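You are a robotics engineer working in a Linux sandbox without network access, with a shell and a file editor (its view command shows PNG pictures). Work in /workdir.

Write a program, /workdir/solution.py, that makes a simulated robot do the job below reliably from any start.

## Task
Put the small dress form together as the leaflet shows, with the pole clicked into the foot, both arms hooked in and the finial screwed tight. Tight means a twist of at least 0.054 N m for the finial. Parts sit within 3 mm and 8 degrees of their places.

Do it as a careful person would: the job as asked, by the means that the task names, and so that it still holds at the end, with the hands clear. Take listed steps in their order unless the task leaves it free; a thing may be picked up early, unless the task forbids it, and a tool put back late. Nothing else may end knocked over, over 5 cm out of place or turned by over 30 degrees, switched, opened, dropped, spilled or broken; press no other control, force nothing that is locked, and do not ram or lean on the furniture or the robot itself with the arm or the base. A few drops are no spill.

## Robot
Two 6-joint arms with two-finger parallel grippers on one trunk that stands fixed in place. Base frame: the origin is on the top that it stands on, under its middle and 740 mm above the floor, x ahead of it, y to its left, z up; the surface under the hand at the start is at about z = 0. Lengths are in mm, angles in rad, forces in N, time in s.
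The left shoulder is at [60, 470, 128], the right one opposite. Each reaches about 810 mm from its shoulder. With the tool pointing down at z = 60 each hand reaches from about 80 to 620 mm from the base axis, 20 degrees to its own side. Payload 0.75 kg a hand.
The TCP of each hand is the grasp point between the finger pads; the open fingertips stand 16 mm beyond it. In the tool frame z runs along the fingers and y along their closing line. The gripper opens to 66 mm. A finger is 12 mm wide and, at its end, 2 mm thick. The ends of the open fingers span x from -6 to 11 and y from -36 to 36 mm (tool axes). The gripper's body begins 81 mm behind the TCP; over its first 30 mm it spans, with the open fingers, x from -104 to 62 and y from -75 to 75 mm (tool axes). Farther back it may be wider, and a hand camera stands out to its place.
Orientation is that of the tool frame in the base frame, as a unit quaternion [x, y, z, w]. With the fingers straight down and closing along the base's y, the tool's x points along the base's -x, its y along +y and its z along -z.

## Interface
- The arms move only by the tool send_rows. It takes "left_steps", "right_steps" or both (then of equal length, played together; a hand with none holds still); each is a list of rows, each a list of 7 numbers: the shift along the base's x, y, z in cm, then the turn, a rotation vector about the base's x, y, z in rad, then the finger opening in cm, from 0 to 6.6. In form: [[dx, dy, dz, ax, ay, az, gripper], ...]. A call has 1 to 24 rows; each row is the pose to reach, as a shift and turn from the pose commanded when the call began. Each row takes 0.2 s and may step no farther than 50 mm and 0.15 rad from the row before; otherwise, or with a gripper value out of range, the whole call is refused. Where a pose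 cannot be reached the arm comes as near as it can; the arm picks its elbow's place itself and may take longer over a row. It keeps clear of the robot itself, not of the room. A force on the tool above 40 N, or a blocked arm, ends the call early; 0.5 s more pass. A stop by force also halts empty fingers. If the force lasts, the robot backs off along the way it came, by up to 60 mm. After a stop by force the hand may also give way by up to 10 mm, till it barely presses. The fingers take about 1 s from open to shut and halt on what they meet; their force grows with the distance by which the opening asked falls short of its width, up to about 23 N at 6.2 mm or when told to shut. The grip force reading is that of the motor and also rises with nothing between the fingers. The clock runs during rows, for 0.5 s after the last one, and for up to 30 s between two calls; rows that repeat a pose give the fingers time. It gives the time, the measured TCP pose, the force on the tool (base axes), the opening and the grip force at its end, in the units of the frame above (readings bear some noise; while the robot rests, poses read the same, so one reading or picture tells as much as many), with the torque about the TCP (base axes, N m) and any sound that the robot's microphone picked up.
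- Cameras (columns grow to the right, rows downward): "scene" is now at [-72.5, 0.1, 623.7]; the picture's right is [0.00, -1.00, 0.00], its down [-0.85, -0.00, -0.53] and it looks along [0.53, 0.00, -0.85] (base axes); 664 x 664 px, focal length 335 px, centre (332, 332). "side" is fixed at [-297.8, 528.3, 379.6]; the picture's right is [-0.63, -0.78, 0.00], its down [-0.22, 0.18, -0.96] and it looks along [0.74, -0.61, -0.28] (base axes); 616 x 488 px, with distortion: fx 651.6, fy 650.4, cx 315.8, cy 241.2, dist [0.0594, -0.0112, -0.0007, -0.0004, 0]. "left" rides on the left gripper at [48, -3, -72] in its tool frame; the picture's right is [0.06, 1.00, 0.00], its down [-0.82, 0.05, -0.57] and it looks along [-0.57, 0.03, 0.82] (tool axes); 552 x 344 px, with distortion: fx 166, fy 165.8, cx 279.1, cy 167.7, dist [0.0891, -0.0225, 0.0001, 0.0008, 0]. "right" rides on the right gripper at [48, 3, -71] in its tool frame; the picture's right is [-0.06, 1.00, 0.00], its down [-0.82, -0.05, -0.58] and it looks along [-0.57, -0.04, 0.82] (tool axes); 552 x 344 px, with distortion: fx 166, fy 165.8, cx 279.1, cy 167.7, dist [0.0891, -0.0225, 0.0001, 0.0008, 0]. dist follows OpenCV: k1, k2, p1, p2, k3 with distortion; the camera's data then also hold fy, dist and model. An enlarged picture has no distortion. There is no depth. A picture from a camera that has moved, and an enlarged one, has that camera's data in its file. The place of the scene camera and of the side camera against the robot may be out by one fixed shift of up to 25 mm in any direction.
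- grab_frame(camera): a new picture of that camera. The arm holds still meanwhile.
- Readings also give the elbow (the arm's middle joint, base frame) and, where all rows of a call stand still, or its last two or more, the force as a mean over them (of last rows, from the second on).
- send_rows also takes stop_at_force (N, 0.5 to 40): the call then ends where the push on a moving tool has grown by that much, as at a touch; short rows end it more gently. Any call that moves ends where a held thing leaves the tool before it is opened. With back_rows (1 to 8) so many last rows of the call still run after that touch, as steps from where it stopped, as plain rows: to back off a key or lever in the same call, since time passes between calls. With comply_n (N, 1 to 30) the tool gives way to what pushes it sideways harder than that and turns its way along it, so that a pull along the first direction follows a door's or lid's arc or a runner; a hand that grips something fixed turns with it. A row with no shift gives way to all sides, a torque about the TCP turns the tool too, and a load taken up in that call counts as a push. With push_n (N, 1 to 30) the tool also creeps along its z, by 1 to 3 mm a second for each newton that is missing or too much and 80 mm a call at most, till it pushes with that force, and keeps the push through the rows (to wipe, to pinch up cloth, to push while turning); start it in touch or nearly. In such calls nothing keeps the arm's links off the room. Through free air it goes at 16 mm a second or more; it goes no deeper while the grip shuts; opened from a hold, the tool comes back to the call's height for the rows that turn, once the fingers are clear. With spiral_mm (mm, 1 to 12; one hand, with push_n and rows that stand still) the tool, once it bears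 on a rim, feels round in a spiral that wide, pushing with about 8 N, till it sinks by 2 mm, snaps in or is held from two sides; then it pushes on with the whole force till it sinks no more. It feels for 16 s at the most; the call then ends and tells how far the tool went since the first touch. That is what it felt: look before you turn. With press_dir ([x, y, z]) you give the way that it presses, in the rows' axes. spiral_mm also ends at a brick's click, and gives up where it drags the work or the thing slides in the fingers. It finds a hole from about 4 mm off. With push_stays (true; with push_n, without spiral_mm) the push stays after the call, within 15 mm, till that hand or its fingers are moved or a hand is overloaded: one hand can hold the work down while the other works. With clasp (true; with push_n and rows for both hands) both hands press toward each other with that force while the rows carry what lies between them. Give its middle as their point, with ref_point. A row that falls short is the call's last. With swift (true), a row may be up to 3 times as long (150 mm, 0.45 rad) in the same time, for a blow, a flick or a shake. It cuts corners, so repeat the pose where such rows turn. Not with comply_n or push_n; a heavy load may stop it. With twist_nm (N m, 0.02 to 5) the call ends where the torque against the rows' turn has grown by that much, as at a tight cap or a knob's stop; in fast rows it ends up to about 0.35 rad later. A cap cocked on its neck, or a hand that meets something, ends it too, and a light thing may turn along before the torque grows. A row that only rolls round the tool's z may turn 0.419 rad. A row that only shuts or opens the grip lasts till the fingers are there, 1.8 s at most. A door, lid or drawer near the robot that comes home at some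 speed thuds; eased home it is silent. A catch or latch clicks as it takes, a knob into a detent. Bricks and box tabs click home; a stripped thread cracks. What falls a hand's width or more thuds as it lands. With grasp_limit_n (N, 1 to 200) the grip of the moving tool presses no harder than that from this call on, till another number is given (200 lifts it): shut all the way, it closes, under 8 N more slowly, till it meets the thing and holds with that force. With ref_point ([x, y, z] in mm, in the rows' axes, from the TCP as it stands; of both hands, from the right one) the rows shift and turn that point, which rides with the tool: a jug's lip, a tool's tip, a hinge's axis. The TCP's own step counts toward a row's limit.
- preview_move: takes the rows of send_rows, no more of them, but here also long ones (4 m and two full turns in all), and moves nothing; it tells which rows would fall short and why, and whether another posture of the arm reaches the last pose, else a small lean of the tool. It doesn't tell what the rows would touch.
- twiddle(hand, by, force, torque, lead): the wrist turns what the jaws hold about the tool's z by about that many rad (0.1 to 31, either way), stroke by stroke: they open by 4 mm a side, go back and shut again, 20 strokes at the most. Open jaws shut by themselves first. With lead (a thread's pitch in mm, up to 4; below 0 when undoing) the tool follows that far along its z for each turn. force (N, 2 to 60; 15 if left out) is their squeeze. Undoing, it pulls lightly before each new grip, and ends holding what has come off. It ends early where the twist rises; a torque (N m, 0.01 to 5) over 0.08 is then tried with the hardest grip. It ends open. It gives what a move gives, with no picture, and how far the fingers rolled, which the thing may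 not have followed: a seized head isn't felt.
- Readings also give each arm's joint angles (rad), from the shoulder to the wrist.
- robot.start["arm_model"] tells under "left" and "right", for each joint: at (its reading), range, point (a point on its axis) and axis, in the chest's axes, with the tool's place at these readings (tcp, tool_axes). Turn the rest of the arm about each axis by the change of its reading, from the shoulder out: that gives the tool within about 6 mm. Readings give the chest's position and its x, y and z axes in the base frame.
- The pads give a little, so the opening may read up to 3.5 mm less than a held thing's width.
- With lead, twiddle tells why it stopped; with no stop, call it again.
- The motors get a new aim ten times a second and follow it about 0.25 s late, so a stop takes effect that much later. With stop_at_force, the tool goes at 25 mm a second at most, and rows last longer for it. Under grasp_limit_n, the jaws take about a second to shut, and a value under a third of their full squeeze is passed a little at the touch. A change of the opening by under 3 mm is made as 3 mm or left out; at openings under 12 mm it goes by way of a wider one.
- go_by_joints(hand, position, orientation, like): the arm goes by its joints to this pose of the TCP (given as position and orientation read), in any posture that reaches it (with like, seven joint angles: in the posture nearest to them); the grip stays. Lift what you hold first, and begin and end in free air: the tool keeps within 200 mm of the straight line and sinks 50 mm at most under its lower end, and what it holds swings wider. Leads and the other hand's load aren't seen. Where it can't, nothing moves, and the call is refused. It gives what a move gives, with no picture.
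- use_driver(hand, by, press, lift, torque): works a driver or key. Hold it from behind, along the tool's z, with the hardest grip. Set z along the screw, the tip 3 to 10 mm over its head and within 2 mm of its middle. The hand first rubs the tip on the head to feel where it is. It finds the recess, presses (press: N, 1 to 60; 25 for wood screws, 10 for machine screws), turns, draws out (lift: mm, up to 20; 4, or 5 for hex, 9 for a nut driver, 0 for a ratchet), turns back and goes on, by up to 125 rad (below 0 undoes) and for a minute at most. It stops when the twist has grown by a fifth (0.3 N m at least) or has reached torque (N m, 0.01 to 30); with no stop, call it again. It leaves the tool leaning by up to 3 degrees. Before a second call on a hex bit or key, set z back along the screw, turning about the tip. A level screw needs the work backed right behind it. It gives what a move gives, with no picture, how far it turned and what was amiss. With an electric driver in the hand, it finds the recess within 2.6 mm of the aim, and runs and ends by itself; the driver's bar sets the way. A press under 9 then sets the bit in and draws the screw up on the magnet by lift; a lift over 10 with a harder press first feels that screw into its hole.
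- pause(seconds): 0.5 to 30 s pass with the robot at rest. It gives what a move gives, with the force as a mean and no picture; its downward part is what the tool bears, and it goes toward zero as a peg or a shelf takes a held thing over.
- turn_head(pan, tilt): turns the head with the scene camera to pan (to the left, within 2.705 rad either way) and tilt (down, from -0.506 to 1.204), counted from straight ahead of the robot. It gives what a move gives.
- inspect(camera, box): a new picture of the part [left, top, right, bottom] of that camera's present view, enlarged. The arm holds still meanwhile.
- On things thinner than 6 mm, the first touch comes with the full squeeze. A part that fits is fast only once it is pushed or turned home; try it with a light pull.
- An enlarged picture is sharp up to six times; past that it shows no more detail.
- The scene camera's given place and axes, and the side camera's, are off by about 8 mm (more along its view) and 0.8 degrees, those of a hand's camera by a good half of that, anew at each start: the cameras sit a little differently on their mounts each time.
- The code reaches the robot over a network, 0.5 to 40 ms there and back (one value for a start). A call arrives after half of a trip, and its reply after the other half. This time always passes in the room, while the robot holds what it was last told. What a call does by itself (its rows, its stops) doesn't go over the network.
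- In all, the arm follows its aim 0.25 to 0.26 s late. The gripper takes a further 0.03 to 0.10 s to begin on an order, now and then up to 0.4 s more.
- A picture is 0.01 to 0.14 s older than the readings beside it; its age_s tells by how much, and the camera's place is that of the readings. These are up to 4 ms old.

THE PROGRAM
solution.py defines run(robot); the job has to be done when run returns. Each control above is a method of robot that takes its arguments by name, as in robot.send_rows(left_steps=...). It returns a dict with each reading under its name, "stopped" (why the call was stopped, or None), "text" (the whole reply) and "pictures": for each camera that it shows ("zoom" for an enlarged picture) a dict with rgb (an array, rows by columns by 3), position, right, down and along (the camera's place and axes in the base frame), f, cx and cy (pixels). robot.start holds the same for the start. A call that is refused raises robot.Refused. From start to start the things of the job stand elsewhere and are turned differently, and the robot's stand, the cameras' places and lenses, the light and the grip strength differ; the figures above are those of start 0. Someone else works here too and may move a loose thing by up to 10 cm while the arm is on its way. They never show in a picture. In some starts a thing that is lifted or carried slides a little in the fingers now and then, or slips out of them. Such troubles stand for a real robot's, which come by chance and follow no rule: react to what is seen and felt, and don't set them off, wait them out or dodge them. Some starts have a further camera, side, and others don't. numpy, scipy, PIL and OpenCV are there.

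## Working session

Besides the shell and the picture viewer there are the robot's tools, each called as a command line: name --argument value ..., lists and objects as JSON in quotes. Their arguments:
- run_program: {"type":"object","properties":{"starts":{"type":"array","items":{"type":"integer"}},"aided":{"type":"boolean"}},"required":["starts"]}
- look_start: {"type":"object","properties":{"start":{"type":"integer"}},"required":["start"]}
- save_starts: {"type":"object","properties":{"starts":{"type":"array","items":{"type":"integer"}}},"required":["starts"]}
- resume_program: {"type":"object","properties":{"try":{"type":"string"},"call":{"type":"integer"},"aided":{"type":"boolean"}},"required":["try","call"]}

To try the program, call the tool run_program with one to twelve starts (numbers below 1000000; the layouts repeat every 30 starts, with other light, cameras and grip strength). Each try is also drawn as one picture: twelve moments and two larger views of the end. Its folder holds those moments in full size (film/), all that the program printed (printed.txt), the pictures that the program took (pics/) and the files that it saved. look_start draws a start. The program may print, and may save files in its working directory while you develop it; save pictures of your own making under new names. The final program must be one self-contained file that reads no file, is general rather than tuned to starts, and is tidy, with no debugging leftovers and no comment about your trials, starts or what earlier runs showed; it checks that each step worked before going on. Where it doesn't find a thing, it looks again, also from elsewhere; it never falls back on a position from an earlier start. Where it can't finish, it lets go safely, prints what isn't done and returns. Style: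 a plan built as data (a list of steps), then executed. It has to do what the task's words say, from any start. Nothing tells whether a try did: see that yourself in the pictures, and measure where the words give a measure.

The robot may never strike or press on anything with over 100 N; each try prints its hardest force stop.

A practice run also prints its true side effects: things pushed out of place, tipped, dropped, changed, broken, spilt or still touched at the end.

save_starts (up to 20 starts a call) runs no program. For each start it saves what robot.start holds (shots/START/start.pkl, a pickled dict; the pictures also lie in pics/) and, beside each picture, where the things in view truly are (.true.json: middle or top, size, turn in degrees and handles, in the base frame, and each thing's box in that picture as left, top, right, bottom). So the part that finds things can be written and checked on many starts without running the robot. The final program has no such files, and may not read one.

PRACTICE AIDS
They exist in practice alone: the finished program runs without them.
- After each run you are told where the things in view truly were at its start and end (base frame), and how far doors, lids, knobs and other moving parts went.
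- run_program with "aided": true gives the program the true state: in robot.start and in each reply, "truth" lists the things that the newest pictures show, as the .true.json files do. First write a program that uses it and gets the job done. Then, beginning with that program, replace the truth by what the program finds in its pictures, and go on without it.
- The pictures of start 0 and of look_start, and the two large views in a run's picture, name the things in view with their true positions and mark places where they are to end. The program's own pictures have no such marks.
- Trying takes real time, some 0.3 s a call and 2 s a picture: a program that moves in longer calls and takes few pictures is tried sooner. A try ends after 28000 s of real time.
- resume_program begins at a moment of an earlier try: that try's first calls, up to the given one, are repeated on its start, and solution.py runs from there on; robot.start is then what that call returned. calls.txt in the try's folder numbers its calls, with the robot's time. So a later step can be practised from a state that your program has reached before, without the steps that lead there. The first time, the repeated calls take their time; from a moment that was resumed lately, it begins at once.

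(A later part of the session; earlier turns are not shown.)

```bash
cd /workdir && cat src/d_shape.py src/e_parts.py
```

```text
# ---------------------------------------------------------------- shapes and their edges

REACHES = (4, 2.5, 1.5, 0.8, 0.5)


class Hull:
    """A convex body as half-spaces."""

    def __init__(self, corners):
        self.corners = np.asarray(corners, float)
        planes = ConvexHull(self.corners).equations
        self.planes = planes[np.unique(np.round(planes, 3), axis=0, return_index=True)[1]]
        self.low, self.high = self.corners.min(0), self.corners.max(0)

    def at(self, p):
        moved = copy.copy(self)
        normals = self.planes[:, :3] @ p[:3, :3].T
        moved.planes = np.c_[normals, self.planes[:, 3] - normals @ p[:3, 3]]
        moved.corners = apply(p, self.corners)
        moved.low, moved.high = moved.corners.min(0), moved.corners.max(0)
        return moved

    def skin(self, spacing):
        """Points on the surface: the corners, and others about so far apart."""
        first, second = np.triu_indices(len(self.corners), 1)
        share = np.linspace(0, 1, int(2 * norm(self.high - self.low) / spacing) + 2)[:, None, None]
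        points = (self.corners[first] * share + self.corners[second] * (1 - share)).reshape(-1, 3)
        depth = np.sort(points @ self.planes[:, :3].T + self.planes[:, 3], 1)[:, -3:]
        points = points[np.argsort(-np.sum(depth > -0.05, 1), kind="stable")[:np.sum(depth[:, 2] > -0.05)]]
        return np.unique(np.vstack([self.corners, points[np.unique(points // spacing, axis=0, return_index=True)[1]]]),
                         axis=0)

    def distance(self, points):
        """Never more than the true distance; below zero inside."""
        return (points @ self.planes[:, :3].T + self.planes[:, 3]).max(-1)

    def in_way(self, eye, points):
        """Whether the body may stand between the eye and any of the points."""
        middle, reach = (self.low + self.high) / 2 - eye, norm(self.high - self.low) / 2 + 1
        rays = unit(points - eye)
        return norm(middle - np.maximum(rays @ middle, 0)[:, None] * rays).min() < reach

    def hides(self, eye, points, grow):
        start = self.planes[:, :3] @ eye + self.planes[:, 3] - grow
        rate = (points - eye) @ self.planes[:, :3].T
        cross = -start / np.where(np.abs(rate) < 1e-9, 1e-9, rate)
        enter = np.where(rate < 0, cross, 0).max(1)
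        leave = np.where(rate >= 0, cross, 1).min(1)
        return np.maximum(enter, 0) < np.minimum(leave, 1)


def box(x, y, z):
    return Hull([(a, b, c) for a in x for b in y for c in z])


def ring(z, a, b, count, flats=(0, 0)):
    """Corners of an ellipse (of a rectangle, if four) that straight sides of these half lengths draw apart."""
    angles = (np.arange(count) + 0.5) * 2 * np.pi / count
    ways = np.c_[np.cos(angles), np.sin(angles)] * (np.sqrt(2) if count == 4 else 1)
    return np.c_[ways * (a, b) + np.sign(ways) * flats, np.full(count, z)]


def cylinder(centre, radius, low, high):
    return Hull(np.vstack([ring(z, radius * 1.04, radius * 1.04, 12) for z in (low, high)]) + [*centre[:2], 0])


def cuts(length):
    return max(1, int(round(length / 2.5)))


class Shape:
    """A rigid thing as convex hulls and as the edge pieces that a picture can show of it.

    Each piece has a point, a tangent, the normals of the two faces that meet there, the way to its
    darker side (or zeros), whether it shows also inside the outline, and a weight.
    """

    def __init__(self):
        self.pieces, self.hulls = np.zeros((0, 17)), []

    def edge(self, place, start, end, normals, dark=(0, 0, 0), sharp=True, weight=1.0):
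        count, turn = cuts(norm(end - start)), place[:3, :3]
        rest = np.r_[turn @ unit(end - start), turn @ normals[0], turn @ normals[1], turn @ dark, sharp, weight]
        points = apply(place, start + (np.arange(count)[:, None] + 0.5) / count * (end - start))
        self.pieces = np.vstack([self.pieces, np.c_[points, np.tile(rest, (count, 1))]])

    def loft(self, rings, count=48, place=np.eye(4), rims=(0.5, 1.0), flats=(0, 0)):
        """A body through rings (z, half length, half width); rims weighs its two edges (None: rounded)."""
        corners = np.array([ring(*r, count, flats) for r in rings])
        after = np.roll(corners, -1, 1)
        faces = unit(np.cross(after[1:] - corners[:-1], corners[1:] - after[:-1]))
        faces = np.concatenate([np.tile(-EZ, (1, count, 1)), faces, np.tile(EZ, (1, count, 1))])
        for k in range(len(rings)):
            rim = {0: rims[0], len(rings) - 1: rims[1]}.get(k)
            for i in range(count):
                if rim != 0:
                    self.edge(place, corners[k, i], after[k, i], (faces[k, i], faces[k + 1, i]),
                              sharp=rim is not None, weight=rim or 1.0)
                if k:
                    self.edge(place, corners[k - 1, i], corners[k, i], (faces[k, i - 1], faces[k, i]), sharp=False)
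        self.hulls.append(Hull(apply(place, np.vstack([ring(*r, min(count, 16), flats) for r in rings]))))
        return self

    def band(self, rings, low, high, count=48, place=np.eye(4)):
        """A dark band round a loft."""
        z, a, b = np.array(rings, float).T
        for level, dark in ((low, EZ), (high, -EZ)):
            here, above = (ring(h, np.interp(h, z, a), np.interp(h, z, b), count) for h in (level, level + 0.1))
            for i in range(count):
                normal = unit(np.cross(here[i] - here[i - 1], above[i] - here[i]))
                self.edge(place, here[i - 1], here[i], (normal, normal), dark)
        return self

    def seams(self, rings):
        """Dark lines up the two broad sides of a loft."""
        (low, _, wide), (high, _, narrow) = rings[0], rings[-1]
        for y in (1, -1):
            normal = unit(np.array([0, y * (high - low), wide - narrow]))
            for x in (0.5, -0.5):
                ends = np.array([(x, y * (wide + 0.2), low), (x, y * (narrow + 0.2), high)])
                self.edge(np.eye(4), *ends, (normal, normal), -2 * x * EX, weight=2.0)
        return self

    def hole(self, x, z, width, facing=1):
        corners = ring(z, width / 2, width / 2, 4)
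        for i in range(4):
            inward = -unit((corners[i - 1] + corners[i]) * (1, 1, 0))
            self.edge(pose((x, 0, 0)), corners[i - 1], corners[i], (facing * EZ,) * 2, inward, weight=2.0)
        return self

    def add(self, other, place):
        ways = (other.pieces[:, 3:15].reshape(-1, 3) @ place[:3, :3].T).reshape(-1, 12)
        self.pieces = np.vstack([self.pieces, np.c_[apply(place, other.pieces[:, :3]), ways, other.pieces[:, 15:]]])
        self.hulls += [hull.at(place) for hull in other.hulls]

    def showing(self, eye):
        """Which pieces show from an eye given in the shape's own frame."""
        points = self.pieces[:, :3]
        first, second = (np.sum(self.pieces[:, k:k + 3] * (eye - points), 1) / norm(eye - points) for k in (6, 9))
        outline = (first > 0) != (second > 0)
        shows = np.where(self.pieces[:, 15] > 0, np.maximum(first, second) > 0.12, outline)
        if len(self.hulls) > 1:
            for hull in self.hulls:
                shows[shows] = ~hull.hides(eye, points[shows], -0.4)
        return shows


def seen_pieces(shape, place, view, blockers):
    """Indices, world points, tangents and dark sides of the pieces that a view can show."""
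    eye = view.camera[:3, 3]
    index = np.nonzero(shape.showing(apply(inv(place), eye)))[0]
    points = apply(place, shape.pieces[index, :3])
    keep = view.sees(points, 4)
    for hull in blockers:
        if keep.any() and hull.distance(eye) > 6 and hull.in_way(eye, points[keep]):
            keep[keep] = ~hull.hides(eye, points[keep], 0.7)
    pieces, turn = shape.pieces[index[keep]], place[:3, :3].T
    return index[keep], points[keep], pieces[:, 3:6] @ turn, pieces[:, 12:15] @ turn


def find_edges(view, points, tangents, dark, reach):
    """For each piece the picture's normal, the offset of the best edge along it, and its strength."""
    pixels, along, normals = view.frame(points, tangents)
    scale = view.f / view.depth(points)
    step = max(0.5, reach / 14)
    offsets = np.arange(-np.ceil(reach / step) - 3, np.ceil(reach / step) + 4) * step
    profile = strips(view.rgb, pixels, along, normals, offsets, np.clip(0.9 * scale, 1, 5))
    slope = gaussian_filter1d(profile, 1.6, axis=1, order=1, mode="nearest") / step
    level = gaussian_filter1d(profile.mean(2), 5, axis=1, mode="nearest") + 30
    side = np.sign(np.sum(view.slopes(points, normals) * dark, 1))[:, None]
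    strength = norm(slope) / np.sqrt(3) * (side * slope.mean(2) <= 0)
    preference = np.exp(-(offsets / reach) ** 2) / level / np.sqrt(strength / level + 0.02)
    miss, height = peaks(strength, offsets, preference)
    return normals, miss, height * step * 2 / level.mean(1)


def outline_shift(view, things, blockers, ticks):
    """The shift of the camera (x and y among ticks) that lays the edges of things on those in the picture."""
    seen = [seen_pieces(thing.shape, thing.place, view, blockers)[1:3] for thing in things]
    points, tangents = (np.vstack(column) for column in zip(*seen))
    level = cv2.GaussianBlur(view.log.mean(2), (0, 0), 1.2)
    slope = np.stack(np.gradient(level)[::-1], -1)

    def score(shift):
        pixels, _, normals = view.frame(points - shift, tangents)
        return np.minimum(np.abs(np.sum(sample(slope, pixels) * normals, 1)), 0.08).sum()

    return max((np.array([x, y, 0]) for x in ticks for y in ticks), key=score)


class Fit:
    """A fitted pose, the share of the expected edges that were there, their number, and the pose's spread.

    Shifts tells for each view by how much things seem moved in it.
    """

    def __init__(self, place, share, count, sigma, shifts):
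        self.place, self.share, self.count, self.sigma, self.shifts = place, share, count, sigma, shifts
        self.evidence = count * (2 - 1 / max(share, 0.1))


def fit_shapes(bodies, views, blockers=(), reaches=REACHES, slack=0.3):
    """Poses that lay the edges of bodies (shape, guess, sigma) on those in the views, within reaches (mm).

    Each camera may stand off its given place by about slack (mm).
    """
    places, shifts, first_shift = [guess for _, guess, _ in bodies], np.zeros((len(views), 3)), 6 * len(bodies)
    sigma = np.r_[np.concatenate([body[2] for body in bodies]), np.repeat(slack * np.ones(len(views)), 3)]
    information = np.diag(sigma ** -2.0)
    for reach in reaches:
        rows, tried = [np.zeros((0, len(sigma)))], np.zeros(len(bodies))
        misses, noises, owners, marks = [[]], [[]], [[]], [[]]
        hulls = [[hull.at(place) for hull in body[0].hulls] for body, place in zip(bodies, places)]
        for b, (shape, _, _) in enumerate(bodies):
            hiding = [*blockers, *(hull for k, some in enumerate(hulls) if k != b for hull in some)]
            for k, view in enumerate(views):
                index, points, tangents, dark = seen_pieces(shape, shifted(places[b], shifts[k]), view, hiding)
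                if len(index) < 3:
                    continue
                scale = view.f / view.depth(points)
                normals, miss, strength = find_edges(view, points, tangents, dark, max(1.5, reach * scale.mean()))
                good = strength > 0.012
                slopes = view.slopes(points[good], normals[good])
                row = np.zeros((good.sum(), len(sigma)))
                row[:, 6 * b:6 * b + 6] = np.c_[slopes, np.cross(points[good] - places[b][:3, 3], slopes)]
                row[:, first_shift + 3 * k:first_shift + 3 * k + 3] = slopes
                noise = np.hypot(0.35, 0.12 * scale[good] * max(1, reach)) * np.sqrt(1 + 0.03 / strength[good])
                rows.append(row)
                misses.append(miss[good])
                noises.append(noise / np.sqrt(shape.pieces[index[good], 16]))
                owners.append(np.full(good.sum(), b))
                marks.append(np.minimum(strength[good] / 0.07, 1))
                tried[b] += len(index)
        rows, misses, noises, owners, marks = map(np.concatenate, (rows, misses, noises, owners, marks))
        offset = np.r_[np.concatenate([gap(place, body[1]) for body, place in zip(bodies, places)]), shifts.ravel()]
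        step, gained = solve_step(rows, misses, noises, offset, information)
        places = [nudge(place, step[6 * b:6 * b + 6]) for b, place in enumerate(places)]
        shifts = shifts + step[first_shift:].reshape(-1, 3)
    counts = np.bincount(owners.astype(int), marks * (np.abs(misses - rows @ step) < 2 * noises), len(bodies))
    left = np.sqrt(np.diag(np.linalg.inv(gained + information)))
    return [Fit(place, counts[b] / max(tried[b], 1), counts[b], left[6 * b:6 * b + 6], shifts)
            for b, place in enumerate(places)]
# ---------------------------------------------------------------- the parts of the kit

HOLE = 9.6
POLE_LENGTH, STUD_LENGTH, SOCKET_TOP, SOCKET_FLOOR = 228.0, 11.0, 45.0, 15.4
ARM_HOLE, PEG_LENGTH, LIMB_OFFSET = 31.0, 16.0, 24.5
HOLDER = pose((105, 135, BOARD_TOP))
TINTS = {"cream": (0.5, -0.09, 0.05), "wood": (-0.4, 0.22, 0.22), "brass": (-0.25, 0.12, 0.61),
         "black": (-0.42, -0.11, -0.1), "board": (0, 0, 0)}
FLIPPED, ON_SIDE = pose(rotation=rot(EX * np.pi)), pose(rotation=rot(EX * np.pi / 2))
PADS = ((3.5, 4), (3.5, 9), (6, 13), (0.5, 13))
STUD_HOLD = [((POLE_LENGTH + 2) * EZ, way, 6.0, 0) for way in (EX, EY)], PADS[1:2]


def grips_at(contacts, pads):
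    """Tool poses, widths and costs of the grips from all round that close on contacts (point, line, width, cost)."""
    grips = []
    for point, closing, width, cost in contacts:
        across = unit(np.cross(closing, EZ if abs(closing[2]) < 0.9 else EX))
        for angle, side in product(np.arange(0, 360, 5) * DEG, (closing, -closing)):
            along = rot(closing * angle) @ np.cross(closing, across)
            frame = pose(point, np.c_[np.cross(side, along), side, along])
            grips += [(frame @ pose((-x, 0, -z)), width, cost + 0.4 * rank) for rank, (x, z) in enumerate(pads)]
    return map(np.array, zip(*grips))


class Part:
    """A part of the kit: its shape, its colour, the turns that leave it alike, and where it is now."""

    def __init__(self, name, shape, tint, fold, contacts, rests=(np.eye(4), FLIPPED, ON_SIDE), usual=1, pads=PADS):
        self.name, self.shape, self.tint, self.fold = name, shape, tint, fold
        self.contacts, self.pads, self.rests, self.usual = contacts, pads, rests, usual
        self.skin = np.vstack([hull.skin(6) for hull in shape.hulls])
        self.middle = (self.skin.min(0) + self.skin.max(0)) / 2
        self.lift, self.slides = (90.0, np.arange(-96, 25, 6)) if name == "pole" else (45.0, np.arange(-12, 7, 6))
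        self.place, self.fitted, self.tried = None, False, []

    def hulls(self, place=None):
        return [hull.at(self.place if place is None else place) for hull in self.shape.hulls]

    def centre(self):
        return apply(self.place, self.middle)

    def doubt(self, shift, turn):
        """How far a fit may move the part. An upright pole shows too little of its turn to go by."""
        blind = self.name == "pole" and (self.place is None or lean_of(self.place) < 0.5)
        return spread(shift, turn * np.array([1, 1, 0.02 if blind else 1]))

    def turns(self):
        return [upright((0, 0, 0), 2 * np.pi * k / self.fold) for k in range(self.fold)]


def round_rings(*profile):
    return [(z, radius, radius) for z, radius in profile]


def bearing(degrees):
    return rot(EZ * degrees * DEG) @ EX


def block(name, tint, rings, heights, band=None, holes=(), pads=PADS):
    """A part with a square hole that slides down the pole; its long axis is x."""
    shape = Shape().loft(rings).hole(0, rings[-1][0], HOLE).hole(0, 0, HOLE, -1)
    for x in holes:
        shape.hole(x, rings[-1][0], 6.6)
    if band:
        shape.band(rings, *band)
    z, a, b = np.array(rings, float).T
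    if 0 < a.max() - b.max() < 3:
        shape.seams(rings)
    ways = (90,) if a.max() > 30 else (90, 0) if a.max() > b.max() else range(0, 180, 30)
    contacts = [(EZ * h, bearing(way), 2 * (a if way == 0 else b).max(), 0.3 * rank)
                for rank, h in enumerate(heights) for way in ways]
    part = Part(name, shape, tint, 2 if a.max() > b.max() else 4, contacts, pads=pads)
    part.height = z[-1]
    return part


def foot():
    disc = round_rings((0, 65.2), (9, 66), (10.8, 65.1), (12, 40))
    shape = Shape().loft(disc, 96, rims=(0.5, 0)).loft([(12, 14, 14), (SOCKET_TOP, 14, 14)], 4, rims=(0, 1))
    return Part("foot", shape.hole(0, SOCKET_TOP, HOLE), "black", 4, [], rests=(np.eye(4),))


def pole():
    top = POLE_LENGTH - STUD_LENGTH
    shape = Shape().loft([(0, 4.5, 4.5), (top - 1.6, 4.5, 4.5), (top, 3.2, 3.2)], 4)
    shape.loft([(top, 2.8, 2.8), (POLE_LENGTH - 1.6, 2.8, 2.8), (POLE_LENGTH, 1.9, 1.9)], 12, rims=(0, 0.5))
    contacts = [(EZ * h, way, 9.0, (h - 65) / 30) for h in (65, 100, 130, 165, 195) for way in (EX, EY)]
    return Part("pole", shape, None, 4, contacts, rests=(ON_SIDE,), pads=PADS[:3])


def padded_arm():
    """Its origin is where the peg leaves the bracket; the limb hangs down at -x."""
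    limb = round_rings((-103, 4), (-98.6, 6.9), (-29, 9.3), (2.6, 9.55), (7.5, 5.3))
    bracket = round_rings((0, 0.3), (1, 2.5), (3.5, 3.5), (4.1, 3.5), (6.6, 2.5), (7.6, 0.3))
    beside = pose(-EX * LIMB_OFFSET)
    shape = Shape().loft(limb, 24, beside, rims=(0.5, None)).band(limb, -90, -86, 24, beside)
    shape.loft(bracket, 16, pose(-10.4 * EX), rims=(None, None), flats=(15.9, 6.1))
    shape.loft(round_rings((-PEG_LENGTH, 1.8), (1 - PEG_LENGTH, 3), (0, 3)), 4, rims=(None, 0))
    contacts = [(np.array([-LIMB_OFFSET, 0, z]), bearing(way), width, cost + 0.3 * (way % 90 > 0))
                for z, width, cost in ((-8, 19, 0), (-35, 18, 0), (-60, 16, 0.3), (-82, 15, 0.6))
                for way in (0, 20, 90, 160)]
    contacts.append((np.array([-12.0, 0, 3.5]), EX, 43.0, 0.5))
    return Part("padded arm", shape, "cream", 1, contacts, rests=(ON_SIDE, inv(ON_SIDE)), usual=2,
                pads=(*PADS[:2], (3.5, 12)))


def finial():
    rings = round_rings((0, 11), (5, 13.4), (15, 13.5), (22.1, 9), (25, 3.4))
    contacts = [(EZ * 12, bearing(way), 27.0, 0) for way in range(0, 180, 30)]
    return Part("finial", Shape().loft(rings, 32, rims=(0.5, None)), "wood", 12, contacts, pads=PADS[1:])


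def kit():
    return {
        "foot": foot(), "pole": pole(), "first arm": padded_arm(), "second arm": padded_arm(), "finial": finial(),
        "stem": block("wooden stem", "wood", [(0, 13, 13), (12, 16, 16), (30, 12, 12)], (13, 16)),
        "hip": block("hip block", "cream", [(0, 41, 28), (20, 42, 29), (38, 39, 27)], (20, 24), (18.7, 21)),
        "waist": block("waist block", "cream", [(0, 39, 27), (13.5, 35.5, 24.7), (27, 31, 22)], (15, 18),
                       (22.6, 24.9)),
        "chest": block("chest block", "cream", [(0, 31, 22), (23.7, 38.6, 28.3), (34, 40, 28)], (24, 27),
                       (25.8, 28.1)),
        "shoulder": block("shoulder block", "cream", [(0, 40, 28), (16, 44, 23), (27, 43, 16)], (15, 18),
                          holes=(ARM_HOLE, -ARM_HOLE)),
        "neck": block("neck block", "cream", [(0, 16.5, 15.5), (22, 12, 12)], (12, 15)),
        "plate": block("neck plate", "brass", [(0, 13.5, 13.5), (9, 13.5, 13.5)], (6.5, 7.5), pads=PADS[2:]),
    }
```

```bash
cd /workdir && cat src/f_arm.py src/g_space.py src/h_rig.py
```

```text
# ---------------------------------------------------------------- arm kinematics

JOINTS = [0, 1, 3, 4, 5, 6]
OPEN = 66.0
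DRAG = np.array([3, 14, 7.5, 4.5, 4.5, 3.5]) * 1e-3
DROOP = np.array([[0, 0, 0], [2.4, 4.2, 1.9], [2.0, 2.1, 0], [8.5, 0, 0], [3.0, 0, 0], [0, 0, 0]]) * 1e-3
ERROR_SPREAD = np.r_[np.array([2, 1.5, 1.5, 5, 4, 5]) * DEG, spread([40, 40, 2], [0.1, 0.1, 2]), spread(4, 0.5)]


def about(axis, angles):
    """Rotation matrices about y (1) or z (2) for an array of angles."""
    out = np.zeros(np.shape(angles) + (3, 3))
    i, j = (axis + 1) % 3, (axis + 2) % 3
    out[..., axis, axis] = 1
    out[..., i, i] = out[..., j, j] = np.cos(angles)
    out[..., j, i], out[..., i, j] = np.sin(angles), -np.sin(angles)
    return out


def read_camera(picture):
    u, _, vt = np.linalg.svd(np.array([picture["right"], picture["down"], picture["along"]], float).T)
    return pose(picture["position"], u @ vt)


class Arm:
    """One arm: its chain as the motors read it, and the errors that lie between that and the world.

    The errors are six joint offsets, the place of the base in the world and the seat of the hand camera.
    """

    def __init__(self, side, start):
        self.side, self.sign = side, 1 if side == "left" else -1
        model = start["arm_model"][side]
        self.signs = np.array([-self.sign, 1, 1, -self.sign, 1, -self.sign])
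        points, at = np.array(model["point"])[JOINTS], np.array(model["at"])[JOINTS]
        self.limits = np.sort(np.array(model["range"])[JOINTS] * self.signs[:, None], axis=1)
        self.shoulder = points[1] + start["chest position"]
        upper = points[2] - points[1]
        self.lengths = norm(np.array([upper, points[4] - points[2], model["tcp"] - points[4]]))
        outward = about(2, at[0] * self.signs[0]) @ EX
        self.crank = np.arctan2(upper @ outward, upper[2]) - at[1]
        self.errors, self.first_base, self.sightings = np.zeros(18), np.eye(4), []
        self.joints, self.load, self.held = at * self.signs, None, None
        self.update(start)
        self.seat = inv(self.read) @ read_camera(start["pictures"][side])
        self.aim, self.sag = self.read, np.zeros(6)
        self.grip = min(self.opening, OPEN)

    def update(self, reply):
        turn = Rotation.from_quat(reply[self.side + "_orientation"]).as_matrix()
        self.read = pose(reply[self.side + "_position"], turn)
        counts = np.array(reply[self.side + "_joint angles"])[JOINTS] * self.signs
        weights = np.array([30, 30, 30, 1200, 1200, 1200])
        rows = np.vstack([weights[:, None] * self.jacobian(counts), 1200 * np.eye(6)])
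        misses = np.r_[weights * gap(self.read, self.chain(counts)[0]), np.zeros(6)]
        self.joints = counts + np.linalg.lstsq(rows, misses, rcond=None)[0]
        self.opening = reply[self.side + "_gripper_width"]
        self.twist = reply[self.side + "_torque"][2]
        self.force = np.array(reply[self.side + "_contact_force"])  # DEV
        if self.load:
            self.load.place = self.tool() @ self.held

    def chain(self, u):
        """Tool pose, wrist and elbow in the base frame for joint angles (one set or many)."""
        u = np.asarray(u, float)
        waist = about(2, u[..., 0])
        elbow = self.shoulder + self.lengths[0] * (waist @ about(1, u[..., 1] + self.crank))[..., 2]
        forearm = waist @ about(1, u[..., 1] + u[..., 2])
        wrist = elbow + self.lengths[1] * forearm[..., 2]
        tool = np.zeros(u.shape[:-1] + (4, 4))
        tool[..., :3, :3] = forearm @ about(2, u[..., 3]) @ about(1, u[..., 4]) @ about(2, u[..., 5])
        tool[..., :3, 3], tool[..., 3, 3] = wrist + self.lengths[2] * tool[..., :3, 2], 1
        return tool, wrist, elbow

    def jacobian(self, u):
        tools = self.chain(u + 1e-5 * np.eye(7, 6))[0]
        return np.array([gap(tool, tools[6]) for tool in tools[:6]]).T / 1e-5

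    def unchain(self, tool):
        """Joint angles with the elbow up and the wrist bent forward; a pose out of reach is cut short."""
        upper, fore, hand = self.lengths
        x, y, z = np.moveaxis(tool[..., :3, 3] - hand * tool[..., :3, 2] - self.shoulder, -1, 0)
        bend = np.arccos(np.clip((x * x + y * y + z * z - upper ** 2 - fore ** 2) / (2 * upper * fore), -1, 1))
        lift = np.arctan2(np.hypot(x, y), z) - np.arctan2(fore * np.sin(bend), upper + fore * np.cos(bend))
        waist = np.arctan2(y, x)
        w = np.swapaxes(about(2, waist) @ about(1, lift + bend), -1, -2) @ tool[..., :3, :3]
        return np.stack([waist, lift - self.crank, bend + self.crank, np.arctan2(w[..., 1, 2], w[..., 0, 2]),
                         np.arccos(np.clip(w[..., 2, 2], -1, 1)), np.arctan2(w[..., 2, 1], -w[..., 2, 0])], -1)

    def nearest(self, tool, like):
        u = self.unchain(tool)
        if like[4] < 0:
            u[3:] = u[3] + np.pi, -u[4], u[5] + np.pi
        return like + wrap(u - like)

    def droop(self, u):
        """What has to be added to each joint's aim to make up for the weight of hand, wrist and elbow."""
        tool, wrist, elbow = self.chain(u + 1e-3 * np.eye(7, 6))
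        heights = np.c_[tool[:, 2, 2], wrist[:, 2] / 100, elbow[:, 2] / 100]
        return np.sum(DROOP * (heights[:6] - heights[6]), 1) / 1e-3

    def base(self, errors=None):
        return nudge(self.first_base, (self.errors if errors is None else errors)[6:12])

    def world(self, u):
        """True tool pose, wrist and elbow in the world for joint readings."""
        base = self.base()
        tool, wrist, elbow = self.chain(u + self.errors[:6])
        return base @ tool, apply(base, wrist), apply(base, elbow)

    def tool(self):
        return self.world(self.joints)[0]

    def readings_for(self, tool):
        """The joint readings at which the tool truly has this world pose (one or many)."""
        u = self.unchain(inv(self.base()) @ tool) - self.errors[:6]
        u[..., 3:] = wrap(u[..., 3:])
        return u

    def freedom(self, u):
        """How far (rad) joint readings lie from limits, full stretch and a straight wrist."""
        u = np.asarray(u)
        limits = np.minimum(u - self.limits[:, 0], self.limits[:, 1] - u).min(-1)
        return np.minimum(limits, np.minimum(u[..., 2] - self.crank - 0.25, u[..., 4] - 0.2))

    def mount(self, errors=None):
        return nudge(self.seat, (self.errors if errors is None else errors)[12:])

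    def camera(self, u, errors=None):
        errors = self.errors if errors is None else errors
        return self.base(errors) @ self.chain(u + errors[:6])[0] @ self.mount(errors)

    def learn(self, u, camera, information):
        """Takes in where the hand camera truly was at these joint readings, and fits the errors anew."""
        covariance = np.linalg.inv(information + np.diag(spread(50, 20) ** -2)) + np.diag(spread(0.5, 0.1) ** 2)
        self.sightings.append((u, camera, np.linalg.cholesky(np.linalg.inv(covariance)).T))

        def misses(errors):
            return np.array([whiten @ gap(seen, self.camera(at, errors)) for at, seen, whiten in self.sightings])

        for round_ in range(4):
            now = misses(self.errors)
            weights = 1 / np.sqrt(1 + (norm(now) / 5) ** 2) if round_ else np.ones(len(now))
            rows = [((now - misses(self.errors + 1e-4 * step)) * weights[:, None]).ravel() / 1e-4
                    for step in np.diag(ERROR_SPREAD)]
            rows = np.array(rows).T
            self.certainty = rows.T @ rows + np.eye(18)
            pull = rows.T @ (now * weights[:, None]).ravel() - self.errors / ERROR_SPREAD
            self.errors = self.errors + ERROR_SPREAD * np.linalg.solve(self.certainty, pull)
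        return norm(misses(self.errors))

    def doubt(self, u, part="camera"):
        """Standard deviations of the camera's or the tool's world pose at these joint readings."""
        def place(errors):
            camera = self.camera(u, errors)
            return camera if part == "camera" else camera @ inv(self.mount(errors))

        rows = np.array([gap(place(self.errors + 1e-3 * step), place(self.errors)) / 1e-3
                         for step in np.diag(ERROR_SPREAD)])
        certainty = self.certainty if self.sightings else np.eye(18)
        return np.sqrt(np.diag(rows.T @ np.linalg.solve(certainty, rows)))
# ---------------------------------------------------------------- room for the arms

def finger_hull(side):
    levels = ((17, -2.5, 9, 2.5), (-52, -14, 32, 24), (-80, -12, 28, 24))
    return Hull([(x, side * y, z) for z, back, front, thick in levels for x in (back, front) for y in (0, thick)])


FINGERS = [finger_hull(1), finger_hull(-1)]
PALM = [box((-33, 25), (-76, 76), (-105, -68)), box((25, 62), (-14, 14), (-95, -64)),
        box((-104, -33), (-22, 22), (-135, -93)), box((-35, 35), (-36, 36), (-215, -105))]
PALM_SKIN = np.vstack([hull.skin(14) for hull in PALM])
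FINGER_SKINS = [hull.skin(5) for hull in FINGERS]
FINGER_SKINS = [skin[(skin[:, 2] > -20) | (np.arange(len(skin)) % 4 == 0)] for skin in FINGER_SKINS]
LINK_RADIUS = 42.0


def hand_hulls(tool, opening):
    jaws = [hull.at(tool @ pose(EY * side * opening / 2)) for hull, side in zip(FINGERS, (1, -1))]
    return jaws + [hull.at(tool) for hull in PALM]


def hand_skin(opening):
    return np.vstack([skin + EY * side * opening / 2 for skin, side in zip(FINGER_SKINS, (1, -1))] + [PALM_SKIN])


def link_points(arm, joints):
    """Points along the upper arm and the forearm."""
    _, wrist, elbow = arm.world(joints)
    shoulder = apply(arm.base(), arm.shoulder)
    share = np.linspace(0, 1, 8)[:, None]
    return np.concatenate([elbow[..., None, :] + share[:4] * (shoulder - elbow)[..., None, :],
                           elbow[..., None, :] + share * (wrist - elbow)[..., None, :]], -2)


def arm_hulls(arm, joints, opening):
    tool, wrist, elbow = arm.world(joints)
    ends = ((apply(arm.base(), arm.shoulder), elbow), (elbow, wrist))
    cube = box(*[(-0.8 * LINK_RADIUS, 0.8 * LINK_RADIUS)] * 3).corners
    return hand_hulls(tool, opening) + [Hull(np.vstack([a + cube, b + cube])) for a, b in ends]


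class Space:
    """What one arm, with its fingers so far apart and a load (points in tool axes), has to keep clear of."""

    def __init__(self, arm, hulls, opening, load=None, floor=True):
        self.arm, self.hulls, self.floor = arm, hulls, floor
        self.skin = hand_skin(opening) if load is None else np.vstack([hand_skin(opening), load])
        self.padding = np.clip(-0.05 * self.skin[:, 2], 0, 5)

    def room(self, points, radii, enough):
        """Distance to the nearest obstacle for each set of balls, up to enough."""
        least, reach = np.full(len(points), float(enough)), enough + radii.max()
        if self.floor:
            least = np.minimum(least, (points[..., 2] - radii - BOARD_TOP * over_board(points, 3)).min(1))
        low, high = points.min(1) - reach, points.max(1) + reach
        for hull in self.hulls:
            sets = np.nonzero(np.all((low < hull.high) & (high > hull.low), 1))[0]
            if len(sets):
                near = np.all((points[sets] > hull.low - reach) & (points[sets] < hull.high + reach), 2)
                which, ball = np.nonzero(near)
                np.minimum.at(least, sets[which], hull.distance(points[sets][near]) - radii[ball])
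        return least

    def hand_room(self, tools, enough=30):
        tools = np.reshape(tools, (-1, 4, 4))
        return self.room(self.skin @ tools[:, :3, :3].transpose(0, 2, 1) + tools[:, None, :3, 3], self.padding, enough)

    def clearance(self, joints, enough=30):
        joints = np.reshape(joints, (-1, 6))
        points = link_points(self.arm, joints)
        links = self.room(points, np.full(points.shape[1], LINK_RADIUS), enough)
        return np.minimum(self.hand_room(self.arm.world(joints)[0], enough), links)

    def route(self, start, goal, margin):
        """Corners of a path in joint angles that keeps the margin, or as much of it as its ends have."""
        ends = self.clearance([start, goal], margin)
        random = np.random.default_rng(1)

        def free(a, b):
            path = between(a, b, 0.025)
            away = np.stack([travel(path, start), travel(path, goal)], 1)
            needed = np.minimum(margin, (ends - 1 + 25 * away).min(1))
            return all(np.all(self.clearance(path[k::6], margin) >= needed[k::6]) for k in (3, 0, 5, 2, 4, 1)
                       if k < len(path))

        trees, trail = [[(start, None)], [(goal, None)]], [start, goal] if free(start, goal) else None
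        for attempt in range(400):
            if trail:
                break
            grown, other = trees[attempt % 2], trees[1 - attempt % 2]
            target = start + random.uniform(-0.2, 1.2) * (goal - start) + random.normal(0, 0.15 + attempt / 300, 6)
            target[1] -= random.uniform(0, 0.4)
            node = min(grown, key=lambda n: travel(n[0], target))
            target = node[0] + (target - node[0]) * min(1, random.uniform(0.1, 0.8) / travel(node[0], target))
            if self.arm.freedom(target) < 0.03 or not free(node[0], target):
                continue
            grown.append((target, node))
            for node in sorted(other, key=lambda n: travel(n[0], target))[:2] + other[:1]:
                if not trail and free(target, node[0]):
                    trail = (branch(grown[-1])[::-1] + branch(node))[::1 if attempt % 2 == 0 else -1]
        if not trail:
            raise Trouble(f"no clear way for the {self.arm.side} arm")
        corners = [0]
        while corners[-1] < len(trail) - 1:
            at = corners[-1]
            corners.append(next(k for k in range(len(trail) - 1, at, -1) if k == at + 1 or free(trail[at], trail[k])))
        return [trail[k] for k in corners]


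def branch(node):
    return [node[0]] + (branch(node[1]) if node[1] else [])


def travel(a, b):
    """Distance between joint angles, the joints weighed by how far they move the hand."""
    return norm((np.asarray(a) - b) * (1, 1, 0.8, 0.4, 0.45, 0.25))


def between(a, b, step):
    return np.linspace(a, b, int(np.ceil(travel(a, b) / step)) + 2)


def straight(start, end, step=6.0, turn=0.03):
    """Poses on the straight way from one pose to another, without the first."""
    whole = gap(end, start)
    count = int(max(1, np.ceil(norm(whole[:3]) / step), np.ceil(norm(whole[3:]) / turn)))
    return [nudge(start, whole * k / count) for k in range(1, count + 1)]
# ---------------------------------------------------------------- moving and looking

HAND_ZOOM = (0.25, 0.0, 0.75, 0.5)


class Rig:
    """The robot: moves that make up for the play of the joints, and pictures placed in the world."""

    def __init__(self, robot):
        self.robot = robot
        self.arms = [Arm(side, robot.start) for side in ("left", "right")]
        self.plain = {name: robot.start["pictures"][name] for name in ("scene", "left", "right")}
        self.scene_camera, self.heard = None, ""

    def other(self, arm):
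        return self.arms[1 - self.arms.index(arm)]

    def hear(self, reply):
        self.heard += str(reply.get("heard") or "")
        if reply.get("heard"): log("HEARD", reply["heard"])  # DEV
        return reply

    def note(self, reply):
        self.hear(reply)
        for arm in self.arms:
            arm.update(reply)

    def send(self, arm, aims, **options):
        """Plays tool poses (as the motors read them), one a row; tells why the robot stopped, if it did."""
        aims = [step for before, aim in zip([arm.aim] + aims, aims) for step in straight(before, aim, 45, 0.1)]
        for first in range(0, len(aims), 24):
            batch = aims[first:first + 24]
            rows = [[*(gap(aim, arm.aim) / (10, 10, 10, 1, 1, 1)).tolist(), float(arm.grip) / 10] for aim in batch]
            reply = self.robot.send_rows(**{arm.side + "_steps": rows}, **options)
            self.note(reply)
            arm.aim = batch[-1]
            if reply["stopped"]:
                log("STOPPED", arm.side, reply["stopped"], arm.force, reply.get("heard"))  # DEV
                self.anchor(arm)
                return reply["stopped"]
        return None

    def drive(self, arm, path, learn=True, **options):
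        """Follows joint readings, each joint led by the drag of its friction in the way that it goes."""
        aims, trailing = [], arm.joints
        for joints in path:
            trailing = np.clip(trailing, joints - 0.002, joints + 0.002)
            way = (joints - trailing) / 0.002
            aims.append(arm.chain(joints + arm.droop(joints) + arm.sag + way * DRAG)[0])
        stopped = self.send(arm, aims, **options)
        if learn and not stopped:
            arm.sag = np.clip(arm.sag + 0.4 * (np.abs(way) > 0.7) * (path[-1] - arm.joints), -0.015, 0.015)
        return stopped

    def follow(self, arm, corners, step=0.06):
        path = np.vstack([between(a, b, step)[1:] for a, b in zip(corners, corners[1:])])
        arm.sag = arm.sag * np.exp(-travel(corners[0], corners[-1]))
        ease = [path[-1] + share * (np.vstack([corners[0], path])[-2] - path[-1]) for share in (0.4, 0.1)]
        stopped = self.drive(arm, [*path[:-1], *ease, path[-1]])
        if stopped:
            raise Trouble(f"the {arm.side} arm was stopped on its way: {stopped}")

    def glide(self, arm, tool, step=6.0, **options):
        """Takes the tool straight to a world pose, so many mm a row."""
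        return self.drive(arm, [arm.readings_for(p) for p in straight(arm.tool(), tool, step)], **options)

    def settle(self, arm, tool, within=0.7, tries=5, point=(0, 0, 0), heed=(1, 1, 1)):
        """Works the tool to a nearby world pose; gives the mm that a point of it is still off, weighed by heed."""
        for attempt in range(tries + 1):
            miss = norm((apply(tool, point) - apply(arm.tool(), point)) * heed)
            if attempt == tries or (miss < within and norm(gap(tool, arm.tool())[3:]) < within * DEG):
                return miss
            self.drive(arm, [arm.readings_for(tool)])

    def anchor(self, arm):
        """Makes the present pose the commanded one, from which rows count."""
        aim = arm.chain(arm.joints + arm.droop(arm.joints))[0]
        turn = Rotation.from_matrix(aim[:3, :3]).as_quat()
        try:
            self.note(self.robot.go_by_joints(hand=arm.side, position=aim[:3, 3].tolist(), orientation=turn.tolist()))
        except self.robot.Refused:
            log("anchor refused")  # DEV
            aim = arm.read
        arm.aim, arm.sag = aim, np.zeros(6)

    def press(self, arm, force, **options):
        """Pushes straight down with a force, giving way to the sides; anchor has to follow."""
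        rows = [[0.0] * 6 + [float(arm.grip) / 10]] * 12
        reply = self.robot.send_rows(**{arm.side + "_steps": rows}, push_n=force, press_dir=[0, 0, -1], **options)
        self.note(reply)
        log("press", force, options, reply["stopped"], reply.get("heard"), arm.force, arm.tool()[:3, 3])  # DEV
        return reply["stopped"]

    def jaws(self, arm, opening, **options):
        arm.grip = float(np.clip(opening, 0, OPEN))
        self.send(arm, [arm.aim] * 2, **options)
        return arm.opening

    def picture(self, camera, part=None):
        """A new picture; part is the box to enlarge, in shares of the width and height."""
        if part is None:
            self.plain[camera] = self.hear(self.robot.grab_frame(camera=camera))["pictures"][camera]
            return self.plain[camera]
        height, width = self.plain[camera]["rgb"].shape[:2]
        corners = np.multiply(part, (width, height, width, height))
        return self.hear(self.robot.inspect(camera=camera, box=corners.tolist()))["pictures"]["zoom"]

    def part_round(self, name, camera, points, least):
        """The box of a camera's picture that holds the points and is no smaller than least."""
        plain = self.plain[name]
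        local = apply(inv(camera), points)
        pixels = plain["f"] * local[:, :2] / np.maximum(local[:, 2:], 20) + (plain["cx"], plain["cy"])
        shares = np.clip(pixels / plain["rgb"].shape[1::-1], 0, 1)
        half = max(least, np.ptp(shares, axis=0).max()) / 2
        middle = np.clip((shares.min(0) + shares.max(0)) / 2, half, 1 - half)
        return np.r_[middle - half, middle + half]

    def scene_view(self, points=None):
        part = None if points is None else self.part_round("scene", self.scene_camera, points, 1 / 6)
        return View(self.picture("scene", part), self.scene_camera)

    def hand_view(self, arm, points=None):
        camera = arm.camera(arm.joints)
        part = HAND_ZOOM if points is None else self.part_round(arm.side, camera, points, 0.3)
        return View(self.picture(arm.side, part), camera)

    def find_board(self):
        """The scene camera's pose over the board."""
        given = read_camera(self.picture("scene"))
        whole = View(self.plain["scene"], given)
        rough = shifted(given, board_shift(whole, np.arange(-500, 201, 10.0)))
        patches = [[(x, y, BOARD_TOP) for x in (-170, 150) for y in ys] for ys in ((-340, -40), (40, 340), (-300, 300))]
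        views = [View(self.picture("scene", self.part_round("scene", rough, patch, 0)), rough) for patch in patches]
        found = []
        for view in views:
            view.camera = rough
            whole.camera = seek_grid(view, line_image(view)[0], 3 * DEG)
            if whole.camera is not None:
                guess = shifted(whole.camera, board_shift(whole, GRID_STEP * np.arange(-1, 2)))
                found.append(track_grid(views, guess, spread(10, 1)))
        if not found or max(f[2] for f in found) < 200:
            raise Trouble("the grid of the board is not to be seen")
        return max(found, key=lambda f: f[2])[0]

    def place_robot(self):
        """Finds roughly where the robot stands in the world."""
        self.scene_camera = self.find_board()
        for arm in self.arms:
            arm.first_base = pose((self.scene_camera[:3, 3] - self.plain["scene"]["position"]) * (1, 1, 0))

    def follow_board(self):
        """Takes in a shift of the board against the robot; tells whether there was one."""
        change = self.find_board() @ inv(self.scene_camera)
        change = upright((*change[:2, 3], 0), yaw_of(change))
        log("board", gap(change, np.eye(4)) / spread(1, 1))  # DEV
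        if norm(change[:3, 3]) + 200 * abs(yaw_of(change)) < 1.5:
            return False
        self.scene_camera = change @ self.scene_camera
        for arm in self.arms:
            arm.first_base = change @ arm.first_base
            arm.sightings = [(joints, change @ camera, whiten) for joints, camera, whiten in arm.sightings]
        return True

    def sight_grid(self, arm, landmarks, view=None):
        """Finds the hand camera's pose from the grid and lets the arm learn its errors from it."""
        view = view or self.hand_view(arm)
        joints, expected = arm.joints, arm.camera(arm.joints)
        doubt = arm.doubt(joints) + spread(0.7, 0.15)
        guess, views = expected, [view]
        if doubt[:3].max() > 2.5 or doubt[3:].max() > 0.6 * DEG:
            guess = seek_grid(view, line_image(view)[0], min(3 * doubt[3:].max(), 10 * DEG) + DEG)
            if guess is None:
                return False
            views.append(View(self.picture(arm.side), guess))
            hand = hand_hulls(guess @ inv(arm.mount()), arm.opening)
            reach = np.ceil(3 * doubt[:2].max() / 10)
            guess = shifted(guess, outline_shift(views[1], landmarks, hand, 10 * np.arange(-min(reach, 7), min(reach, 7) + 1)))
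        camera, information, count, share = track_grid(views, guess, 2 * doubt, (6, 4, 3, 2, 1.5))
        believed = count > 60 and share > 0.5 and np.all(np.abs(gap(camera, expected)) < 4.5 * doubt)
        if believed:
            arm.learn(joints, camera, information)
        view.camera = arm.camera(joints)
        return believed
```

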